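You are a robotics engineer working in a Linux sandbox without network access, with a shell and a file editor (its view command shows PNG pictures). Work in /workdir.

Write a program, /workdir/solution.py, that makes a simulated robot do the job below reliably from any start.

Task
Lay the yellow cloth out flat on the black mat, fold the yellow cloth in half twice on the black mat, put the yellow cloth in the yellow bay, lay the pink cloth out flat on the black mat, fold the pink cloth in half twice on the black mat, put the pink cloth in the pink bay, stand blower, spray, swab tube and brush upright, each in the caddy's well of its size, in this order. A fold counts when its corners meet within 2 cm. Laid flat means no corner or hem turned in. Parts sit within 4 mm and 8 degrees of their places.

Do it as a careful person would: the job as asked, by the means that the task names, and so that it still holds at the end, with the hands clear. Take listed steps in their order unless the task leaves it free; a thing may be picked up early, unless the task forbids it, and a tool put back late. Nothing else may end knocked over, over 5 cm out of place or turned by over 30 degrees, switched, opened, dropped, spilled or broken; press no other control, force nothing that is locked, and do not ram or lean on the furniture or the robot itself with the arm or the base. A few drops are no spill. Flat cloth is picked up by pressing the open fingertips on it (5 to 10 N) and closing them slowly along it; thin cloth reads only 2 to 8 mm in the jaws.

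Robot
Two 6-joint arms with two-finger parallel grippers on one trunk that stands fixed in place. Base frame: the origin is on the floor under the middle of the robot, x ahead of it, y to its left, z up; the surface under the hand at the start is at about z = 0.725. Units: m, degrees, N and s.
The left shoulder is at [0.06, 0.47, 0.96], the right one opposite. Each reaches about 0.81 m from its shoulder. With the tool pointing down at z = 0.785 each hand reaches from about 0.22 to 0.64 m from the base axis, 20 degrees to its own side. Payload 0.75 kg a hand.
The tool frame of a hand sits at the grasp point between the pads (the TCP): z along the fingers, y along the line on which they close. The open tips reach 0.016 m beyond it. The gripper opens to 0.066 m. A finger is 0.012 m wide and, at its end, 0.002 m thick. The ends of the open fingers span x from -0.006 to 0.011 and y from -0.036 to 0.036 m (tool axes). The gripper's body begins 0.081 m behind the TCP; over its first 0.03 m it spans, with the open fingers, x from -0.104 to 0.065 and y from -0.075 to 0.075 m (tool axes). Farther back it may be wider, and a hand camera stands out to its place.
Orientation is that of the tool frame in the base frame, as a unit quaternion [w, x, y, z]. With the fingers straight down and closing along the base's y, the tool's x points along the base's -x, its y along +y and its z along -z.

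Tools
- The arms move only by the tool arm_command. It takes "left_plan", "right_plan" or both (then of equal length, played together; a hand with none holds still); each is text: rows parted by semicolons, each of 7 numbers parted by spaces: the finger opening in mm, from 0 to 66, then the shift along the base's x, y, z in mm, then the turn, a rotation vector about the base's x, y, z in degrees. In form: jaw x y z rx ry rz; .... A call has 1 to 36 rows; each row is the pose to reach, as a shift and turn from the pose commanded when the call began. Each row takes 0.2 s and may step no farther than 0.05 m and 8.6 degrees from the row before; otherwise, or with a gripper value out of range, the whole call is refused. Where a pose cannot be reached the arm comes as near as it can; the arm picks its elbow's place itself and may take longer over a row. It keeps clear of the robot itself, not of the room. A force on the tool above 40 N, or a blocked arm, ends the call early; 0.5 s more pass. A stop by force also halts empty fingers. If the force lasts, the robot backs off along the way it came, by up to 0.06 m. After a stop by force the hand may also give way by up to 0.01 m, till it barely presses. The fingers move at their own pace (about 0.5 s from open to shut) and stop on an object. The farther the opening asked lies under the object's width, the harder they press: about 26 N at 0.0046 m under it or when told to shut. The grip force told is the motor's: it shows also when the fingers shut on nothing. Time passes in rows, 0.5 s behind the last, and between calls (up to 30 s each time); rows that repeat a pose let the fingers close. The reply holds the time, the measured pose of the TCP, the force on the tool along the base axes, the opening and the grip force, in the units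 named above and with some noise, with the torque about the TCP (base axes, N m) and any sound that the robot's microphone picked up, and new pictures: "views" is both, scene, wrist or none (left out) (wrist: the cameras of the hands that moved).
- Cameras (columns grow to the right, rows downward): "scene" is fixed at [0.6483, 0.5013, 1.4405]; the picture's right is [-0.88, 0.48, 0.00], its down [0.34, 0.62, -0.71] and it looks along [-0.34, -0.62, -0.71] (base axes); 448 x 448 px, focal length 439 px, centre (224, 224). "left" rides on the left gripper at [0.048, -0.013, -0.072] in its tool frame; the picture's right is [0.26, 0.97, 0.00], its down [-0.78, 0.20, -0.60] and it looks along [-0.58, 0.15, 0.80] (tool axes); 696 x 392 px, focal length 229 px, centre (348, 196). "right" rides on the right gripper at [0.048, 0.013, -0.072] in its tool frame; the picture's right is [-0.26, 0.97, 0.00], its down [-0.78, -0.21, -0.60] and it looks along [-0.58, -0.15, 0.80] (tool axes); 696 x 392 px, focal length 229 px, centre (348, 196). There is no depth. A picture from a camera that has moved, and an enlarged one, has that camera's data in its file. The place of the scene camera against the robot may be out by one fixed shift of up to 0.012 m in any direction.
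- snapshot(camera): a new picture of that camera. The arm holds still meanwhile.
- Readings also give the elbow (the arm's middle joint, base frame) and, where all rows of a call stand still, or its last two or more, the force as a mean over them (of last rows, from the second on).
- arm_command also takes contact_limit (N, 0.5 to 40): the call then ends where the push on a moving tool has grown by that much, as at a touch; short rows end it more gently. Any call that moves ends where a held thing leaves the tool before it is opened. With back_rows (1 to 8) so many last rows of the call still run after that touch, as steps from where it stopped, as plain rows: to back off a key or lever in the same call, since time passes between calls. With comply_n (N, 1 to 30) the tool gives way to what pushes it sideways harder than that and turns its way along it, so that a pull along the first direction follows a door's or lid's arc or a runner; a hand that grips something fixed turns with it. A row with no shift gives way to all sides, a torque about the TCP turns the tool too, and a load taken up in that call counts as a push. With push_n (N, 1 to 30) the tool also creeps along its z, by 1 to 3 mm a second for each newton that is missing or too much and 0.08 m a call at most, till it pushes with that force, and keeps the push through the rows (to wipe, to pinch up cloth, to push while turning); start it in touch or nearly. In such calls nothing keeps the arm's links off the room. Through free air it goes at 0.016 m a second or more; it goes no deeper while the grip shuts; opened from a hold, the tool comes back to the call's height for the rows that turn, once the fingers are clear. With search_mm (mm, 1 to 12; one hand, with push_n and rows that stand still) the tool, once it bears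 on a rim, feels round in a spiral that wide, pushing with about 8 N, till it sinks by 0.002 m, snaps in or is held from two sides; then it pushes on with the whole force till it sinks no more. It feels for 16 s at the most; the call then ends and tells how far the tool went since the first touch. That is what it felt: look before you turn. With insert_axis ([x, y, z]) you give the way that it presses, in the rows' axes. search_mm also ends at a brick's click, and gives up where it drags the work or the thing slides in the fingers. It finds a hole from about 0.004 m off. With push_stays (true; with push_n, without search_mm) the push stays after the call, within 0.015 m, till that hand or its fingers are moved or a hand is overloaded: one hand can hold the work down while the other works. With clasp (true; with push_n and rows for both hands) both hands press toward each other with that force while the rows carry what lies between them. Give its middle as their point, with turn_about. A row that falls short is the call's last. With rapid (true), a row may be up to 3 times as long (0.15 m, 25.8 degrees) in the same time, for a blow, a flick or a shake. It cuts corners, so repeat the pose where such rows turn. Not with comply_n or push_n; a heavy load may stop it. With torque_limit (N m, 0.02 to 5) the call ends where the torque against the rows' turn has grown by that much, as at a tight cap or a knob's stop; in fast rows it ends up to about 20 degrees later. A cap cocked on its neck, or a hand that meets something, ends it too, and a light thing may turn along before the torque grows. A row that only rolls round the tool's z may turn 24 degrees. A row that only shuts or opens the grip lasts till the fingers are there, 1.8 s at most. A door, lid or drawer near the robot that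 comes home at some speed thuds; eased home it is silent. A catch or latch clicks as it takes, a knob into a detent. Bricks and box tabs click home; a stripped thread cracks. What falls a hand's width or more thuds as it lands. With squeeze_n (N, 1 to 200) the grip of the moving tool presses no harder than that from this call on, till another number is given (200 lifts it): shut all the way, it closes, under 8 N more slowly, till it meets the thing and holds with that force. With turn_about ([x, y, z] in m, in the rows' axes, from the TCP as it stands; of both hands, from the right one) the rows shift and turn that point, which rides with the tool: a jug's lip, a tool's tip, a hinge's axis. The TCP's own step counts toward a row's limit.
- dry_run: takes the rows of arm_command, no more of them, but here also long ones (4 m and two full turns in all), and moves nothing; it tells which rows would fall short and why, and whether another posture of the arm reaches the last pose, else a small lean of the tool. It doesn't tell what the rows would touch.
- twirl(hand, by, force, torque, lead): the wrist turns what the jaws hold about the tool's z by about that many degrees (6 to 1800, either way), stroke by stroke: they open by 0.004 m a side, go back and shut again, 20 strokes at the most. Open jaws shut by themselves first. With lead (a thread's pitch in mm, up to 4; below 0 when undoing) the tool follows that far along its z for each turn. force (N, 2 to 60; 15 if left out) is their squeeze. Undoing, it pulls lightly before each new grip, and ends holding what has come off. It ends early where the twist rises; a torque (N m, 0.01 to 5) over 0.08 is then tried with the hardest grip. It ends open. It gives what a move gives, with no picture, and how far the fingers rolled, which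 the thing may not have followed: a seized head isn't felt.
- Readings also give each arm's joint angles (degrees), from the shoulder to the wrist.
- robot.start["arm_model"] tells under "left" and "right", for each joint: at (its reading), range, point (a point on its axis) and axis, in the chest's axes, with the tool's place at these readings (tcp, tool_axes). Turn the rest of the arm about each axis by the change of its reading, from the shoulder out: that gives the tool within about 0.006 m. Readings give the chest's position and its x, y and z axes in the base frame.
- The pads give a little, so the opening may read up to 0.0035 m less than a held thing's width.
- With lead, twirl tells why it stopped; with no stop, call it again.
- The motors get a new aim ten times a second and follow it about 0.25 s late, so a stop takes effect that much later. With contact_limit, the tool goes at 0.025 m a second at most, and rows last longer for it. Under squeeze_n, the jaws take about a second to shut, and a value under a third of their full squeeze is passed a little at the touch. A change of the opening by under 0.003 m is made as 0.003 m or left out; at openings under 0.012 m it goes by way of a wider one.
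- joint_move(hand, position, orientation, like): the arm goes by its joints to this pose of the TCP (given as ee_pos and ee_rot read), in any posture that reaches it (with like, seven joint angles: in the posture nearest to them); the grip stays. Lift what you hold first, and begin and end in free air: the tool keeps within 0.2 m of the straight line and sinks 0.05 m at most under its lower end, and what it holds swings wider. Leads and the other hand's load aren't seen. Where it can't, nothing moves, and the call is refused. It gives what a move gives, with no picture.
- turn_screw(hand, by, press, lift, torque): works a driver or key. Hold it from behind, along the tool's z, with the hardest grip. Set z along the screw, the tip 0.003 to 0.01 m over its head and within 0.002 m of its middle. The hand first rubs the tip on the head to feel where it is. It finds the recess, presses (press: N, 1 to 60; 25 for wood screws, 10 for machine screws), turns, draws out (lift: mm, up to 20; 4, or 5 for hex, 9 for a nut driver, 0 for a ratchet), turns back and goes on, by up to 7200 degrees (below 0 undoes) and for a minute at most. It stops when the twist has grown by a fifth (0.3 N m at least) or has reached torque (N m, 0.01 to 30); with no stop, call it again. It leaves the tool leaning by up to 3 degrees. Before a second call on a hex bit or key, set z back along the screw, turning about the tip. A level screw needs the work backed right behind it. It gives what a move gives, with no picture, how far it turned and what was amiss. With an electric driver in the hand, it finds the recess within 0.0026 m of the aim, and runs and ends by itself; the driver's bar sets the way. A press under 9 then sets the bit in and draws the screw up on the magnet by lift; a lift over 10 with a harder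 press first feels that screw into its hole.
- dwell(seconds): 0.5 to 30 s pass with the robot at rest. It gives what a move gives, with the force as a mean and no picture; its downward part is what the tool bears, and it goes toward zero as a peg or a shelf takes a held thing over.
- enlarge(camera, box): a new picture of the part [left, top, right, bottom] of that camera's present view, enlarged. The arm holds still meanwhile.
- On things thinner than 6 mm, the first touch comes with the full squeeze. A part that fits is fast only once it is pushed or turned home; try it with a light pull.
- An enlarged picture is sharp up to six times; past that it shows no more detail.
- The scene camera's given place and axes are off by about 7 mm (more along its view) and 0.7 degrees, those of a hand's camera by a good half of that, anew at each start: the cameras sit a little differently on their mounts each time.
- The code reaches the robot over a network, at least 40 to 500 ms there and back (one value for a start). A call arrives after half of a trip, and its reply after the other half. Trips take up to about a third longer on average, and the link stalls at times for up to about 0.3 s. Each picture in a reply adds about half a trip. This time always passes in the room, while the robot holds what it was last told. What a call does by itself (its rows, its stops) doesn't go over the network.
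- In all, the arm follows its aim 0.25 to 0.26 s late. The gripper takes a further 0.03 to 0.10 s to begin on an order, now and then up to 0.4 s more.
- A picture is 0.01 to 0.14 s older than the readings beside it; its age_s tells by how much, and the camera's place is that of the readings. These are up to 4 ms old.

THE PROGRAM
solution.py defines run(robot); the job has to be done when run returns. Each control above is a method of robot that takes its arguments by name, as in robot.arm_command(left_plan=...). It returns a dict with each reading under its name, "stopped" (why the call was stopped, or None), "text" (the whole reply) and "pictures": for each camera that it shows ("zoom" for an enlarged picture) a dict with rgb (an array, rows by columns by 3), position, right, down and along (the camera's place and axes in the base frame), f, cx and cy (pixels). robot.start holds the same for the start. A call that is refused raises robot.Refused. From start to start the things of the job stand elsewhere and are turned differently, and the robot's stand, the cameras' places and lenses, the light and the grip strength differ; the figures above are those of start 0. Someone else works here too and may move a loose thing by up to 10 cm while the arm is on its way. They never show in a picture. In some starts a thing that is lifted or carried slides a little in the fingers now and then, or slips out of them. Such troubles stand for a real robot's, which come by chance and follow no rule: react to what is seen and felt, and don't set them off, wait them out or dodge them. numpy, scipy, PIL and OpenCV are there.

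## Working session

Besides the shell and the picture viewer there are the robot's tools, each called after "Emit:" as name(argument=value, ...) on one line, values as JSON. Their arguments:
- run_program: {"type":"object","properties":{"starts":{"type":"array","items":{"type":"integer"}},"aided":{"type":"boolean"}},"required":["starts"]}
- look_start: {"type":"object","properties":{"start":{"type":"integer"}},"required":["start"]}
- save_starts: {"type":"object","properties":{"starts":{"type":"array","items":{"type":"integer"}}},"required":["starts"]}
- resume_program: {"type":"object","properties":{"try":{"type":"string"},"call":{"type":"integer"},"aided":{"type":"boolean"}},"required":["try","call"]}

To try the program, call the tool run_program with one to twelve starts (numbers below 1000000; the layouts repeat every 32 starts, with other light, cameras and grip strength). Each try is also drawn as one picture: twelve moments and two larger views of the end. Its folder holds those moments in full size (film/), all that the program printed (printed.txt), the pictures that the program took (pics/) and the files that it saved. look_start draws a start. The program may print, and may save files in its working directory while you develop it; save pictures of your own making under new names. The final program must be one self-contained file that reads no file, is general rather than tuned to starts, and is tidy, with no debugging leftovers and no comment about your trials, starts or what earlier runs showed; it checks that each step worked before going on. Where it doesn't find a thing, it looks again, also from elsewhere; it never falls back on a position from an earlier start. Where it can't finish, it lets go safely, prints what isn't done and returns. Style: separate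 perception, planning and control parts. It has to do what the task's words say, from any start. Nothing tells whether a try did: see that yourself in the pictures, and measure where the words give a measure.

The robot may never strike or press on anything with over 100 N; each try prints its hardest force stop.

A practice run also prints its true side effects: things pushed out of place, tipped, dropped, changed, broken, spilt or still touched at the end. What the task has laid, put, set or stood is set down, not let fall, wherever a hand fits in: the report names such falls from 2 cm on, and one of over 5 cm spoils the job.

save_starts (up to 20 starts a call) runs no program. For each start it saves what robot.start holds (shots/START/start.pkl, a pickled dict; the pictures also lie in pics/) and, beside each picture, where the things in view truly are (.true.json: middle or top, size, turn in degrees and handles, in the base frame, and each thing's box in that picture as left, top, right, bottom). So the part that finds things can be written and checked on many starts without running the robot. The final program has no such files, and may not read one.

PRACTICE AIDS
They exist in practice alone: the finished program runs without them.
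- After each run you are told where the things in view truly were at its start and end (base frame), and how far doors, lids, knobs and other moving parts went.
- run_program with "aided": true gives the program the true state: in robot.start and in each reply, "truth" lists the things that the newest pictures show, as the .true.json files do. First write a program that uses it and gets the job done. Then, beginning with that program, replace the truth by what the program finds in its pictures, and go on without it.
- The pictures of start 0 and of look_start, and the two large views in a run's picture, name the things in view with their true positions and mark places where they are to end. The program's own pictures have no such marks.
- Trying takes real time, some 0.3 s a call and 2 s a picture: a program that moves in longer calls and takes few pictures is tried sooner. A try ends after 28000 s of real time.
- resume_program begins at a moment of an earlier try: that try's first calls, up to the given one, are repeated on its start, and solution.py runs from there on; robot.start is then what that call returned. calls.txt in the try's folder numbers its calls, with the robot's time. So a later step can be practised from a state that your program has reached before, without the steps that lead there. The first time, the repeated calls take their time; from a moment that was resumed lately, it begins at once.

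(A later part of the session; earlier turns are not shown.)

```bash
cd /workdir; cat src/d_control.py; cat dev/x42.py; cat dev/x13.py; cat dev/dbg.py
```

```text
# --------------------------------------------------------------------------------------
# Control: the arms and the cameras
# --------------------------------------------------------------------------------------
ROW_TIME = 0.2
JOINT_LAG = np.radians([0.12, 0.6, 0.3, 0.0, 0.0, 0.0])
TRIM_LIMIT = np.array([0.025] * 3 + [0.06] * 3)
STIFFNESS = 1400.0
# Fingertips that bear on the table creep outward by this share of the press, and in a slide
# they stay behind by so much along and across the arm.
CREEP = 0.6
SLIDE_LAG = (0.005, 0.012)


class Unfinished(Exception):
    """A step of the job cannot be done."""


class Rig:
    """Moves the hands to calibrated poses. It keeps track of the commanded pose, since the
    robot's rows count from there, and trims away what the soft joints lag behind it."""

    def __init__(self, robot):
        self.robot, self.reading = robot, robot.start
        chest = np.array(robot.start["chest position"])
        self.kinematics = {hand: Kinematics(robot.start["arm_model"][hand], chest) for hand in HANDS}
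        self.calibration = Calibration(self.kinematics, robot.start)
        self.commanded = {hand: read_pose(self.reading, hand) for hand in HANDS}
        self.aim = {hand: self.pose(hand) for hand in HANDS}
        self.trim = {hand: np.zeros(6) for hand in HANDS}
        self.leaning = {hand: np.zeros(6) for hand in HANDS}
        self.adrift = set()
        self.samples = {hand: View(robot.start["pictures"][hand], hand, self.calibration, robot.start) for hand in HANDS}
        self.jaw = {hand: min(1000 * self.reading[hand + "_width"], FULL_OPEN) for hand in HANDS}

    def pose(self, hand):
        """Where the tool truly is."""
        return self.calibration.correction(hand, joint_angles(self.reading, hand)) @ read_pose(self.reading, hand)

    def width(self, hand):
        return self.reading[hand + "_width"]

    def force(self, hand):
        return np.array(self.reading.get(hand + "_mean force", self.reading[hand + "_ft_force"]))

    def outward(self, hand):
        return at_height(direction(radial(self.kinematics[hand], self.aim[hand].p)), 0.0)

    def joints_for(self, hand, pose):
        return self.kinematics[hand].inverse(self.calibration.as_read(hand, pose))[0]

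    def command_for(self, hand, pose):
        """The command that leads the pose by what the joints' friction will hold back."""
        arm, read = self.kinematics[hand], self.calibration.as_read(hand, pose)
        q = arm.inverse(read)[0]
        ahead = arm.forward(q + JOINT_LAG * self.leaning[hand]) @ arm.forward(q).inverse() @ read
        return Pose(ahead.p + self.trim[hand][:3], turn(self.trim[hand][3:]) @ ahead.R)

    def lean_into(self, hand, before, after):
        """Notes which way each joint last moves on the way between two poses."""
        share = max(0.0, 1 - 0.015 / max(norm(after.p - before.p), 0.002 * before.angle_to(after), 1e-6))
        change = self.joints_for(hand, after) - self.joints_for(hand, before.toward(after, share))
        self.leaning[hand] = np.clip(self.leaning[hand] + change / np.radians(0.2), -1, 1)

    def play(self, rows, **options):
        """Sends rows of (commanded pose, opening) for each hand. Gives why it stopped, if it did."""
        count = len(next(iter(rows.values())))
        for first in range(0, count, 36):
            plans = {}
            for hand, part in rows.items():
                origin = self.commanded[hand]
                numbers = [(jaw, *(1000 * (pose.p - origin.p)), *np.degrees(turn_vector(pose.R @ origin.R.T)))
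                           for pose, jaw in part[first:first + 36]]
                plans[hand + "_plan"] = "; ".join(" ".join(f"{v:.3f}" for v in row) for row in numbers)
            self.reading = self.robot.arm_command(**plans, **options)
            short = re.search(r"out of reach\D*(\d+)", self.reading["text"])
            last = first + int(short.group(1)) if short else min(first + 36, count)
            for hand, part in rows.items():
                self.commanded[hand], self.jaw[hand] = part[last - 1]
            if self.reading["stopped"] or short:
                dbg("STOP", self.reading["stopped"], self.reading["text"][:200].split("\ntime")[0])  #dbg
                for hand in rows:
                    self.aim[hand], self.trim[hand] = self.pose(hand), np.zeros(6)
                    if self.reading["stopped"] or hand + " hand out of reach" in self.reading["text"]:
                        self.commanded[hand] = read_pose(self.reading, hand)
                self.adrift |= set(rows) if short else set()
                return self.reading["stopped"] or "out of reach"
        return None

    def follow(self, paths, speed=0.2, jaws=None, pause=0, **options):
        """Takes the hands together through their lists of poses, at `speed` at the most."""
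        paths = {hand: path if isinstance(path, list) else [path] for hand, path in paths.items()}
        jaws = {**self.jaw, **(jaws or {})}
        marks, lengths = {hand: [self.commanded[hand]] for hand in paths}, [0.0]
        for goals in zip(*paths.values()):
            for hand, goal in zip(paths, goals):
                self.lean_into(hand, self.aim[hand], goal)
                self.aim[hand] = goal
            goals = {hand: self.command_for(hand, self.aim[hand]) for hand in paths}
            lengths.append(lengths[-1] + 1e-6 + max(
                max(norm(goal.p - marks[hand][-1].p) / min(speed * ROW_TIME, 0.048), marks[hand][-1].angle_to(goal) / 8.2)
                for hand, goal in goals.items()))
            for hand, goal in goals.items():
                marks[hand].append(goal)
        count = int(np.ceil(lengths[-1]))
        shares = np.interp(np.linspace(0, lengths[-1], count + 1)[1:], lengths, np.arange(len(lengths)))
        legs = np.minimum(shares.astype(int), len(lengths) - 2)
        rows = {hand: [(poses[leg].toward(poses[leg + 1], share - leg), jaws[hand]) for leg, share in zip(legs, shares)]
                + [(poses[-1], jaws[hand])] * pause for hand, poses in marks.items()}
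        return self.play(rows, **options)

    def recover(self, hand):
        """Gives a hand that fell short of a row, or whose wrist has flipped over, a known
        command again, in the posture that the plans assume."""
        if hand not in self.adrift and joint_angles(self.reading, hand)[4] > 0:
            return
        dbg("RECOVER", hand)  #dbg
        self.follow({hand: self.pose(hand).shifted(max(0.0, 0.87 - self.pose(hand).tip[2]) * UP)})
        like = np.insert(np.degrees(self.kinematics[hand].inverse(REST[hand])[0]), 2, 0.0)
        x, y, z, w = Rotation.from_matrix(REST[hand].R).as_quat()
        self.reading = self.robot.joint_move(hand=hand, position=REST[hand].p.tolist(), orientation=[w, x, y, z], like=like.tolist())
        self.commanded[hand], self.aim[hand], self.trim[hand] = read_pose(self.reading, hand), self.pose(hand), np.zeros(6)
        self.adrift.discard(hand)

    def travel(self, goals, over=0.84, **options):
        """Takes empty hands to their goals: up to the height `over`, across by the joints,
        so that no wrist runs into its end, and down."""
        paths = {}
        for hand, goal in goals.items():
            self.recover(hand)
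            start, end = (pose.shifted(max(0.0, over - pose.tip[2]) * UP) for pose in (self.aim[hand], goal))
            paths[hand] = joint_path(self.kinematics[hand], start, end) + [goal]
        for stage in in_turns(paths):
            stop = self.follow(stage, speed=0.24, **options)
            if stop:
                return stop
        return None

    def miss(self, hand):
        """Shift and turn from where the tool is to where it was aimed."""
        pose, aim = self.pose(hand), self.aim[hand]
        return np.concatenate([aim.p - pose.p, turn_vector(aim.R @ pose.R.T)])

    def settle(self, hands, within=0.0015, tries=4, axes=(1, 1, 1)):
        """Trims the command till the tools rest at their aims. Gives whether they do."""
        weights = np.array([*axes, 1, 1, 1], float)
        for _ in range(tries):
            off = [hand for hand in hands if norm(self.miss(hand)[:3] * axes) > within
                   or norm(self.miss(hand)[3:]) > np.radians(1.5)]
            if not off:
                return True
            for hand in off:
                miss = weights * self.miss(hand)
                self.lean_into(hand, self.aim[hand].shifted(-miss[:3]), self.aim[hand])
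                self.trim[hand] = np.clip(self.trim[hand] + 0.6 * miss, -TRIM_LIMIT, TRIM_LIMIT)
            if self.follow({hand: self.aim[hand] for hand in off}, pause=1):
                return False
        return all(norm(self.miss(hand)[:3] * axes) <= within for hand in hands)

    def grip(self, jaws, rows=1, **options):
        """Changes the openings evenly over so many rows; the hands hold still."""
        return self.play({hand: [(self.commanded[hand], self.jaw[hand] + (jaw - self.jaw[hand]) * (k + 1) / rows)
                                 for k in range(rows)] for hand, jaw in jaws.items()}, **options)

    def press(self, forces, deepest=0.014):
        """Lowers the hands, which are just over the surface, till each bears on it with its force."""
        sunk = {hand: 0.0 for hand in forces}
        for _ in range(5):
            steps = {hand: np.clip((force - self.force(hand)[2]) / STIFFNESS, -0.004, deepest - sunk[hand])
                     for hand, force in forces.items()}
            steps = {hand: step for hand, step in steps.items() if abs(step) > 0.001}
            if not steps:
                break
            for hand, step in steps.items():
                sunk[hand] += step
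                self.aim[hand] = self.aim[hand].shifted(-step * UP)
            self.play({hand: [(self.commanded[hand].shifted(-step * (UP + CREEP * self.outward(hand))), self.jaw[hand])] * 3
                       for hand, step in steps.items()})

    def shift(self, shifts, **options):
        return self.follow({hand: self.aim[hand].shifted(shift) for hand, shift in shifts.items()}, **options)

    def rest(self, *hands):
        self.travel({hand: REST[hand] for hand in hands}, over=0.87)

    def approach(self, grasps):
        """Brings the open fingertips over their places. Gives whether they got there."""
        staging = {hand: grasp.pose.shifted(0.06 * UP) for hand, grasp in grasps.items()}
        if len(grasps) == 2:
            apart = room_to_turn(staging)
            staging = {hand: within_reach(self.kinematics[hand], pose.shifted(apart[hand])) for hand, pose in staging.items()}
        idle = {hand: REST[hand] for hand in HANDS if hand not in grasps}
        return not self.travel({**staging, **idle}, over=0.81, jaws={hand: grasp.opening for hand, grasp in grasps.items()})

    def touch(self, grasps, trims=3):
        """Presses the fingertips, which are near their places, on them. Gives whether they got there."""
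        if self.follow({hand: [grasp.pose.shifted(height * UP) for height in (0.04, 0.022)] for hand, grasp in grasps.items()},
                       speed=0.1, jaws={hand: grasp.opening for hand, grasp in grasps.items()}, pause=1):
            return False
        self.settle(grasps, 0.002, trims)
        if self.follow({hand: grasp.pose.shifted(0.002 * UP) for hand, grasp in grasps.items()}, speed=0.05, pause=2):
            return False
        self.press({hand: grasp.force for hand, grasp in grasps.items()})
        state(self, grasps, "pressed")  #dbg
        return True

    def slide_lead(self, hand, drift):
        """How far the command must lead fingertips that are to slide by `drift`."""
        way, outward = at_height(drift, 0.0) / max(norm(drift[:2]), 0.003), self.outward(hand)
        along = (way @ outward) * outward
        return SLIDE_LAG[0] * along + SLIDE_LAG[1] * (way - along)

    def stroke(self, grasps, opening, shares):
        """Slides the fingertips along the surface to another opening, by these shares of the way."""
        leads = {hand: self.slide_lead(hand, grasp.drift) for hand, grasp in grasps.items()}
        stop = self.play({hand: [(self.commanded[hand].shifted(share * grasp.drift + min(1.0, 3 * share) * leads[hand]),
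                                  grasp.opening + share * (opening - grasp.opening)) for share in shares]
                          for hand, grasp in grasps.items()})
        if not stop:
            self.aim.update({hand: self.aim[hand].shifted(grasp.drift) for hand, grasp in grasps.items()})
        return stop

    def iron(self, strokes):
        """Presses the shut fingertips, which are near their places, on cloth and opens them slowly."""
        if self.touch(strokes, trims=1):
            self.stroke(strokes, FULL_OPEN, [*np.linspace(0.125, 1, 8), 1.0])
            state(self, strokes, "ironed")  #dbg

    def nudge(self, hand, stroke):
        """Presses the fingertips on cloth and slides them along."""
        if self.approach({hand: stroke}) and self.touch({hand: stroke}, trims=1):
            self.stroke({hand: stroke}, stroke.opening, (0.25, 0.5, 0.75, 1.0, 1.0))
            state(self, [hand], "nudged")  #dbg
        self.withdraw([hand])

    def take(self, grasps):
        """Presses the open fingertips on cloth and shuts them slowly. Gives the hands that hold it."""
        if not (self.approach(grasps) and self.touch(grasps)):
            return []
        if self.stroke(grasps, 0.0, (0.18, 0.36, 0.54, 0.7, 1.0, 1.0)):
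            self.grip({hand: 0.0 for hand in grasps})
        dbg("closing error", {h: (mm(self.pose(h).tip - g.shut.tip), mm(g.drift)) for h, g in grasps.items()})  #dbg
        state(self, grasps, "shut")  #dbg
        return self.holding(grasps)

    def holding(self, hands):
        return [hand for hand in hands if self.width(hand) > 0.0008]

    def pursue(self, paths, **options):
        """Follows paths with cloth in the hands, also when it stirs in the fingers."""
        for _ in range(3):
            stop = self.follow(paths, **options)
            if not stop or "left" not in stop.replace("left hand", ""):
                break
            hand, path = next(iter(paths.items()))
            passed = np.argmin([norm(pose.p - self.aim[hand].p) for pose in path])
            paths = {hand: path[min(passed + 1, len(path) - 1):] for hand, path in paths.items()}
        return stop

    def let_go(self, hands, opening=36.0):
        """Opens the hands and takes them up and apart."""
        self.grip({hand: max(opening, self.jaw[hand]) for hand in hands})
        self.withdraw(hands)

    def withdraw(self, hands):
        poses = {hand: self.aim[hand].shifted(0.06 * UP) for hand in hands}
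        apart = room_to_turn(poses) if len(poses) == 2 else {hand: np.zeros(3) for hand in hands}
        self.follow({hand: [within_reach(self.kinematics[hand], pose.shifted(share * apart[hand])) for share in (0, 1)]
                     for hand, pose in poses.items()}, speed=0.15)

    def look(self, camera, box=None):
        """A new view of a camera, or of the part `box` of its picture, enlarged."""
        if box is None:
            picture = self.robot.snapshot(camera=camera)["pictures"][camera]
        else:
            picture = self.robot.enlarge(camera=camera, box=[int(v) for v in box])["pictures"]["zoom"]
        return View(picture, camera, self.calibration, self.reading)

    def face(self, hand, centre, cover, heights):
        """Has a hand's camera look down on a square of the table, with the other hand out of the way."""
        steps = np.linspace(-cover, cover, 7)
        points = np.array([at_height(centre + np.array(offset), MAT_Z) for offset in itertools.product(steps, steps)])
        pose = viewing_pose(self.kinematics[hand], self.samples[hand], points, heights)
        self.travel({**REST, hand: pose}, over=0.87, jaws={hand: FULL_OPEN}, pause=2)

    def survey(self, hand, centre, cover, margin, heights=(0.48, 0.42, 0.36, 0.30)):
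        """An enlarged view of a square of the table, and a plan of it with a margin."""
        self.face(hand, centre, cover, heights)
        grid = Grid(centre - cover - margin, centre + cover + margin, 0.001)
        return self.look_at(hand, grid.points(MAT_Z)[::10, ::10].reshape(-1, 3)), grid

    def look_at(self, hand, points):
        """An enlarged view of the part of a hand's picture that shows these points."""
        sample = self.samples[hand]
        pixels = sample.project(points, self.pose(hand) @ self.calibration.camera_in_tool(hand))[0]
        size = np.array(sample.rgb.shape[1::-1])
        low = np.clip(pixels.min(axis=0), 0, size - 40)
        return self.look(hand, [*low, *np.clip(pixels.max(axis=0), low + 40, size)])
def run(robot):
    rig=Rig(robot); calibrate(rig); ClothJob.MOVES=30
    find=ClothJob.find
    def timed(s,*a):
        if _ST['t']>LIMIT: raise Unfinished('time')
        return find(s,*a)
    ClothJob.find=timed
    for colour in ('yellow','pink'):
        try: ClothJob(rig,colour).do()
        except Unfinished as e: dbg('UNFINISHED',e); break
LIMIT=580
exec(open('/workdir/dev/xlib.py').read())
def fold1(rig,near,kind,opening,m,short,apex,zend=0.014):
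    dbg('FOLD',near,kind,opening,m,short,apex)
    (a,n),(b,_)=side(rig,near); (c,_),(d,_)=side(rig,not near)
    G=edge_pinch(rig,(a,n),(b,n),kind,opening,m,least=12 if kind=='hem' else 0)
    if not G: return
    down(rig,G[0],opening); close(rig,HANDS,opening,G[1]); cl(); peek(rig,'right','shut')
    p=Pair(rig,lean=12 if kind=='hem' else 0); m0=p.now[:2].copy(); m1=(c+d)/2-n*short
    if kind=='par': p.now[4]+=0
    gap=p.now[4]+(0.02 if kind=='par' else 0)
    mid=(m0+m1)/2
    q=m0+(mid-m0)*0.35; p.to(2,x=q[0],y=q[1],z=MAT_Z+apex*0.5,gap=gap,speed=0.12); state(rig,HANDS,'up')
    p.to(2,x=mid[0],y=mid[1],z=MAT_Z+apex,speed=0.12); cl(); shot(rig,'mid',(0.43,-0.05,0.76),80)
    q=m1+(mid-m1)*0.3; p.to(2,x=q[0],y=q[1],z=MAT_Z+apex*0.5,hd=heading(c-d),speed=0.12)
    p.to(2,x=m1[0],y=m1[1],z=MAT_Z+zend,speed=0.1,pause=1); rig.settle(HANDS,0.003,2); state(rig,HANDS,'laid'); cl(); peek(rig,'right','laid'); shot(rig,'laid',(0.43,-0.05,0.76),80)
    let_go(rig,HANDS,opening)
    S=see(rig,(0.44,-0.05),'right','fold'); draw(S,S.view,'fold'); shot(rig,'end',(0.43,-0.05,0.76),80); checkpoint(rig)
def run(robot):
    rig=restore('/workdir/runs/017_start200/ck/192.pkl',robot)
    fold1(rig,*[(True,'par',40,0.0,0.02,0.10),(True,'hem',36,-0.008,0.015,0.10),(False,'par',40,0.0,0.02,0.10),(False,'hem',36,-0.008,0.015,0.10)][(runno()-18)%4])
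import pickle, time, os, traceback
np.set_printoptions(precision=4,suppress=True,linewidth=200)
_ST={'n':0,'log':[],'truth':{},'t':0,'img':0}
def dbg(*a):
    with open('dbg.txt','a') as f: print(f"[{_ST['n']} {_ST['t']:.0f}s]",*a,file=f)
def dimg(name,im):
    _ST['img']+=1
    os.makedirs('d',exist_ok=True); cv2.imwrite(f"d/{_ST['n']:03d}_{name}.png",im[...,::-1] if im.ndim==3 else im)
def dsave(name,obj):
    os.makedirs('d',exist_ok=True); pickle.dump(obj,open(f"d/{_ST['n']:03d}_{name}.pkl",'wb'))
def _truth(r):
    T=r.get('truth')
    if isinstance(T,dict): T=T.get('things',[])
    for t in T or []: _ST['truth'][t['name']]=t
def truth(n): return _ST['truth'].get(n)
class Tap:
    def __init__(s,robot): s._r=robot; s.start=robot.start; s.Refused=robot.Refused; _truth(robot.start)
    def __getattr__(s,n):
        f=getattr(s._r,n)
        def g(**k):
            t=time.time()
            try: r=f(**k)
            except Exception as e:
                _ST['n']+=1; dbg('REFUSED',n,e); raise
            _ST['n']+=1; _ST['t']=r.get('time',_ST['t']); _truth(r)
            _ST['log'].append((_ST['n'],n,k,{a:b for a,b in r.items() if a!='pictures'},time.time()-t))
            return r
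        return g
def checkpoint(obj,name=''):
    """state for resume_program"""
    rig=obj.rig if hasattr(obj,'rig') else obj
    robot=rig.robot; rig.robot=None
    os.makedirs('ck',exist_ok=True); pickle.dump((obj,_ST['n'],_ST['truth']),open(f"ck/{_ST['n']:03d}{name}.pkl",'wb')); rig.robot=robot
class _U(pickle.Unpickler):
    def find_class(s,m,n):
        if n in globals() and isinstance(globals()[n],type) and not m.startswith(('numpy','scipy','builtins')): return globals()[n]
        return super().find_class(m,n)
def dload(f): return _U(open(f,'rb')).load()
def restore(f,robot):
    obj,_ST['n'],T=dload(f); _ST['truth'].update(T); rig=obj.rig if hasattr(obj,'rig') else obj
    rig.robot=robot
    return obj
def wrap_run(f):
    def run(robot):
        import sys,types
        m=sys.modules.get(Pose.__module__)
        if m is None or getattr(m,'Pose',None) is not Pose:
            m=types.ModuleType(Pose.__module__); m.__dict__.update(globals()); sys.modules[Pose.__module__]=m
        t=time.time()
        try: f(Tap(robot))
        except Exception:
            dbg(traceback.format_exc()); raise
        finally:
            dbg('real time %.0f cpu %.0f'%(time.time()-t,time.process_time())); pickle.dump(_ST['log'],open('log.pkl','wb'))
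    return run
def mm(v): return np.round(np.array(v,float)*1000,1).tolist()
def state(rig,hs,name): dbg(name,{h:(np.round(rig.pose(h).tip*1000).astype(int).tolist(),rig.force(h).round(1).tolist(),mm(rig.width(h))) for h in hs})
def true_corners(rig,colour=None):
    t=truth((colour or _ST.get('cloth','yellow'))+' cloth'); m=truth('black mat')
    if not t or not m: return None
    c=np.array(t['own_corners']); x,y,a=rig.calibration.values['mat','place']
    c[:,:2]=(c[:,:2]-m['top'][:2])@about_z(np.degrees(a))[:2,:2].T+[x,y]; return c
def spread_of(colour):
    t=truth(colour+' cloth')
    if t:
        c=np.array(t['own_corners']); c=c[np.argsort(c[:,2])]; dbg('REL',np.round((c-c[0])[1:]*1000).astype(int).tolist(),'max %.0f'%(1000*max(norm(a-b) for a in c for b in c)),t['centre'],t['top_z'])
def report(job,S):
    t=truth(job.colour+' cloth'); _ST['tc']=true_corners(job.rig,job.colour)
    dbg('see',job.colour,'area %.2f'%(S.area/CLOTH_SIDE**2),*(('open',t['lies_open'],'top',t['top_z']) if t else ()))
    if t and S.area<0.58*CLOTH_SIDE**2:
        c=np.array(t['own_corners']); D=sorted((norm(c[i]-c[j]),i,j) for i in range(4) for j in range(i))
        if D[5][0]<0.06: spread_of(job.colour)
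        elif D[1][0]<0.05: dbg('PAIRS',[np.round((c[i]-c[j])*np.sign(c[i][2]-c[j][2])*1000).astype(int).tolist() for _,i,j in D[:2]])
    dsave('see',(S.view,S.grid,dict(_ST['truth'])))
def draw(S,view,name,marks=(),dots=()):
    g=Grid(S.centre-0.2,S.centre+0.2,0.001); im,k=g.sample(view,view.rgb,CLOTH_Z); im[~k]//=3; im=im.copy()
    P=lambda p: tuple(int(round(v)) for v in g.cells(p)[::-1])
    for c in S.corners:
        cv2.putText(im,f'{c.angle:.0f}/{c.crookedness*1000:.1f}',P(c.point-0.016*c.inward+[0.004,-0.025]),0,0.42,(0,200,255),1)
    if _ST.get('tc') is not None:
        for i,c in enumerate(_ST['tc']): cv2.circle(im,P(c),4,(0,255,0),2)
    for a,b in marks: cv2.line(im,P(a),P(b),(255,0,0),3)
    for p in dots: cv2.circle(im,P(p),3,(255,255,255),-1)
    dimg(name,im)
def show(S,name,grasps,handles=None):
    draw(S,S.view,name,[g.fingertips for g in grasps.values()],[h.point for h in (handles or {}).values()])
    if grasps: dbg(name,{h:'yaw %.0f lean %.0f'%(wrap(g.yaw),np.degrees(np.arccos(-g.pose.R[2,2]))) for h,g in grasps.items()})
def variant():
    m=re.search(r'start(\d+)',os.getcwd()); return int(m.group(1))
def runno(): return int(os.getcwd().split('/')[-1][:3])
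ITEM_NAMES={'blower':'air blower','spray':'screen spray','swab tube':'swab tube','brush':'dusting brush'}
def item_truth(item):
    t=truth(ITEM_NAMES[item.name]); c=truth('cleaning caddy')
    if not t or not c: return None
    a=c['yaw']+90; d=about_z(-a)@(np.array(t['centre'])-c['centre'])+[-item.well_x,-0.026-WELL_ROW,0]
    return 'true',mm(d[:2]),'foot',mm(t['foot_top_z'][0]),'tilt',t['tilt']
def item_error(rig,item,pose,well=None):
    t=truth(ITEM_NAMES[item.name]); c=truth('cleaning caddy')
    if not t or not c: return None
    if well is not None: return item_truth(item)
    C=rig.calibration.place('caddy'); p=C.apply(about_z(-c['yaw']-90)@(np.array(t['centre'])-c['centre'])+[0,-0.026,0])
    return np.round(1000*(pose.p-p)[:2]).astype(int).tolist()
def outlined(view,item,pose,well=None):
    im=np.clip(view.rgb*1.4,0,255).astype(np.uint8).copy()
    if pose is not None:
        for p in view.project(pose.apply(Figure(view,item,pose).edges()[0]))[0]: cv2.circle(im,tuple(int(round(v)) for v in np.clip(p,-1e4,1e4)),1,(255,255,0),-1)
    if well is not None:
        for r in (item.bore,item.bore+WELL_RIM):
            for a in range(0,360,10): cv2.circle(im,tuple(int(round(v)) for v in view.project(at_height(well+r*direction(a),CADDY_TOP))[0]),1,(255,0,255),-1)
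    return im
def offsets(job,q,name=''):
    c=true_corners(job.rig,job.colour); out=[]
    if c is None: return
    for i,p in enumerate(c):
        k=int(np.argmin(np.linalg.norm(q.corners-p[:2],axis=1))); sx=[1,-1,-1,1][k]; sy=[1,1,-1,-1][k]
        out.append((k,i,'%s%d(%3d,%3d,%2d)'%(['nr','fr','fl','nl'][k],i,1000*sx*(p[0]-q.corners[k][0]),1000*sy*(p[1]-q.corners[k][1]),1000*(p[2]-.728))))
    dbg('OFF',name,' '.join(o[2] for o in sorted(out)),np.round(q.lengths*1000).astype(int))
def peek(rig,name,hand='right',at=None):
    v=rig.look_at(hand,(rig.pose(hand).tip if at is None else at)+np.array(list(itertools.product((-.035,.035),(-.04,.04),(0,)))))
    dsave(name,v); dimg(name,cv2.resize(np.clip(v.rgb*1.5,0,255).astype(np.uint8),(400,int(400*v.rgb.shape[0]/v.rgb.shape[1])),interpolation=cv2.INTER_AREA))
def report_packet(job,p):
    dbg("packet", mm(p.lengths), 'face', None if p.face is None else (mm(side_lengths(p.face)), mm(p.corners[2]-p.face[2])), 'NEAT' if p.is_neat(job.leeway) else 'bad')
    show(p.shape, "packet", {}); offsets(job, p, "packet"); checkpoint(job, "packet")
def report_bay(job,view,face):
    grid=Grid(job.bay-0.105,job.bay+0.105,0.001); dbg('bay face',None if face is None else mm(side_lengths(face)))
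    dimg("bay", grid.sample(view, view.rgb, 0.735)[0]); dsave("bay", (view, grid, dict(_ST["truth"]))); spread_of(job.colour); checkpoint(job, "bay")
```

```bash
cd /workdir; cat dev/ed.py; cat dev/tr.py; grep -n "^[A-Z_]* = " src/a_geometry.py src/b_perception.py src/c_planning.py src/b_perception3.py src/c_planning3.py; grep -h -B3 -A2 "shut {'right'" runs/087_start1205/dbg.txt | tail -30
```

```text
P='/workdir/src/c_planning2.py'; C='/workdir/src/d_control.py'; J='/workdir/src/e_job2.py'; B='/workdir/src/b_perception2.py'; A='/workdir/src/a_geometry.py'
def sub(f,a,b,n=1):
    s=open(f).read(); assert s.count(a)>=1,(f,a); open(f,'w').write(s.replace(a,b,n))
def cut(f,a,b,new=''):
    s=open(f).read(); i=s.index(a); j=s.index(b,i); open(f,'w').write(s[:i]+new+s[j:])
"""tr.py RUN: one token per move"""
import sys,glob,re
import numpy as np
def xy(x):
    c=np.array([[0,0,0]]+eval(re.search(r'(\[\[.*\]\]) max',x).group(1))); return max(np.linalg.norm((a-b)[:2]) for a in c for b in c)
for r in sorted(glob.glob('/workdir/runs/'+sys.argv[1]+'*')):
    out=[]
    for l in open(r+'/dbg.txt'):
        m=re.match(r'\[(\d+) (\d+)s\] (.*)',l)
        if not m: continue
        n,t,x=m.groups(); w=x.split()
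        if w[0]=='see': out.append(f' {n}:{w[1][0]}{int(100*float(w[5] if len(w)>4 else w[3]))}')
        elif w[0]=='spread' and w[1]=='merit': out.append('>'+{'True':'H','False':'R'}.get(w[-1],w[-1][0].upper()))
        elif w[0]=='drag': out.append('>D')
        elif w[0]=='lacks': out.append('i'+','.join('%s/%.0f'%(a,float(b)) for a,b in re.findall(r'\((\d), ([\d.]+)\)',x)))
        elif w[0]=='worst': out.append('=%.0f'%float(w[1]))
        elif w[0]=='MISSED': out.append('miss')
        elif w[0]=='ROOM': out.append('room')
        elif w[0]=='SET': out.append('setdown')
        elif w[0]=='STOP': out.append('!'+('left' if 'left the tool' in x else 'F' if 'force' in x.split('time')[0] else 'reach'))
        elif w[0]=='lifted': out.append('('+','.join(re.findall(r'\], ([\d.]+)\)',x))+')')
        elif w[0]=='taut': out.append({'True':'n','False':''}.get(w[2],w[2]))
        elif w[0]=='fold1': out.append('>FOLD1')
        elif w[0]=='lift2': out.append('>L'+w[4])
        elif w[0]=='PAIRS': out.append(x[5:].replace(' ',''))
        elif w[0]=='REL': out.append(' REL%d/'%xy(x)+re.search(r'max (\d+)',x).group(1))
        elif w[0] in('UNFINISHED','Traceback'): out.append(' '+w[0])
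    print(r.split('start')[1],''.join(out))
src/a_geometry.py:17:HANDS = ("left", "right")
src/a_geometry.py:20:TABLE_Z = 0.725
src/a_geometry.py:21:MAT_Z = 0.727
src/a_geometry.py:22:MAT_SIZE = np.array([0.3085, 0.3285])
src/a_geometry.py:23:CLOTH_Z = 0.729
src/a_geometry.py:24:BAY_Z = 0.7295
src/a_geometry.py:25:BAY_PITCH = 0.168
src/a_geometry.py:26:BAY_FRAME_INSIDE = 0.135
src/a_geometry.py:27:CADDY_BOX = np.array([[-0.17, -0.138], [0.17, 0.086]])
src/a_geometry.py:28:CADDY_TOP = 0.753
src/a_geometry.py:29:CLOTH_SIDE = 0.254
src/a_geometry.py:32:TIP_REACH = 0.016
src/a_geometry.py:33:FULL_OPEN = 66.0
src/a_geometry.py:35:HAND_BALLS = np.array([(0, 0, -0.01, 0.03), (0, -0.025, -0.055, 0.03), (0, 0.025, -0.055, 0.03), (0, -0.05, -0.1, 0.035),
src/a_geometry.py:43:UP = np.array([0.0, 0.0, 1.0])
src/b_perception.py:93:FINGER_SECTIONS = [(0.0165, (-0.0065, 0.0065), (0.0, 0.003)), (-0.042, (-0.020, 0.019), (0.0, 0.022)),
src/b_perception.py:180:BAY_CENTRES = {"yellow": np.array([-BAY_PITCH / 2, 0.0]), "pink": np.array([BAY_PITCH / 2, 0.0])}
src/b_perception.py:181:OUTLINES = [square_outline("mat", "bright", (0, 0), MAT_SIZE, MAT_Z, 30)] + [
src/c_planning.py:6:REST = {"left": Pose(np.array([0.37, 0.49, 1.04]), tool_axes(0)), "right": Pose(np.array([0.37, -0.53, 1.04]), tool_axes(0))}
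src/b_perception3.py:49:ITEMS = (
src/b_perception3.py:57:WELL_ROW = -0.110
src/b_perception3.py:58:WELL_FLOOR = 0.729
src/b_perception3.py:59:WELL_RIM = 0.003
src/c_planning3.py:6:ITEM_TOP = TABLE_Z + max(item.heights[-1] for item in ITEMS)
src/c_planning3.py:7:SIGHTING_HEIGHT = CADDY_TOP + 0.028
[752 1300s] lifted {'right': ([382, -179, 753], [2.0, 2.0, -1.9], 2.6)}
[756 1309s] UNFINISHED time
--
[762 1319s] holds blower [(-12, 0, 62), (-9, 0, 48)]
[764 1322s] hover 0.96 [1.0, -0.8, 0.0] {'spray': (0.99, [-8, 4]), 'swab tube': (0.94, [-10, 4]), 'brush': (0.47, [-9, 4])}
[772 1330s] round 0.85 [0.5, 0.1, -0.3] [-8, 4]
[775 1334s] shut {'right': ([333, -608, 751], [-1.1, 0.4, 0.5], 31.2)}
[777 1339s] carried None at 0.773 {'right': ([504, -542, 808], [-2.3, 0.0, -0.4], 30.4)}
[778 1339s] over match 0.70 clear 0.50 slid [2.4, -0.9, -1.0] tilt [0.1 1.3] well [1.6, 3.2] off [3.5, -6.8, 28.0] ('true', [4.0, -7.0], 'foot', 783.0, 'tilt', 1)
--
[801 1368s] holds spray [(-22, 0, 56), (-10, 0, 42)]
[803 1370s] hover 0.97 [2.6, 1.7, 0.0] {'swab tube': (0.0, None), 'brush': (1.0, [-9, 0])}
[811 1379s] round 0.89 [1.8, -0.6, 0.5] [-9, 1]
[814 1382s] shut {'right': ([413, -607, 760], [-1.9, 0.4, 0.6], 30.8)}
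[816 1386s] carried None at 0.773 {'right': ([440, -540, 816], [0.2, -0.2, -2.2], 30.8)}
[817 1386s] over match 0.91 clear 0.41 slid [-2.5, 1.4, -0.7] tilt [ 2.2 -0.2] well [3.2, 2.4] off [-5.7, -5.2, 27.2] ('true', [-5.0, -7.0], 'foot', 780.0, 'tilt', 1)
--
[830 1404s] holds swab tube [(-34, 0, 50), (4, 0, 36)]
[832 1406s] hover 1.0 [2.1, 0.8, 0.0] {'brush': (0.0, None)}
[838 1413s] round 0.76 [0.2, -1.1, 0.5] [-7, 5]
[841 1416s] shut {'right': ([268, -606, 756], [0.3, -0.5, 0.7], 24.6)}
[843 1420s] carried None at 0.773 {'right': ([388, -540, 811], [-0.3, -0.3, -0.9], 24.6)}
[844 1420s] over match 0.98 clear 0.51 slid [-0.1, 0.9, 0.5] tilt [2.5 0.3] well [3.2, 4.8] off [-2.9, -8.0, 27.2] ('true', [-3.0, -10.0], 'foot', 780.0, 'tilt', 1)
--
[860 1445s] holds brush [(-18, 0, 45), (-12, 0, 31)]
[862 1447s] hover 0.89 [-1.0, 1.3, 0.0] {}
[869 1455s] round 0.93 [-0.0, 0.2, 0.7] [-10, -4]
[872 1458s] shut {'right': ([542, -625, 754], [-0.5, 0.2, 1.6], 18.7)}
[874 1463s] carried None at 0.773 {'right': ([344, -527, 821], [2.0, -0.5, -1.2], 18.7)}
[875 1463s] over match 0.92 clear 0.68 slid [0.5, 1.0, -1.5] tilt [-0.5  0.4] well [2.4, 0.0] off [3.9, 3.5, 38.0] ('true', [3.0, 2.0], 'foot', 790.0, 'tilt', 2)
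```

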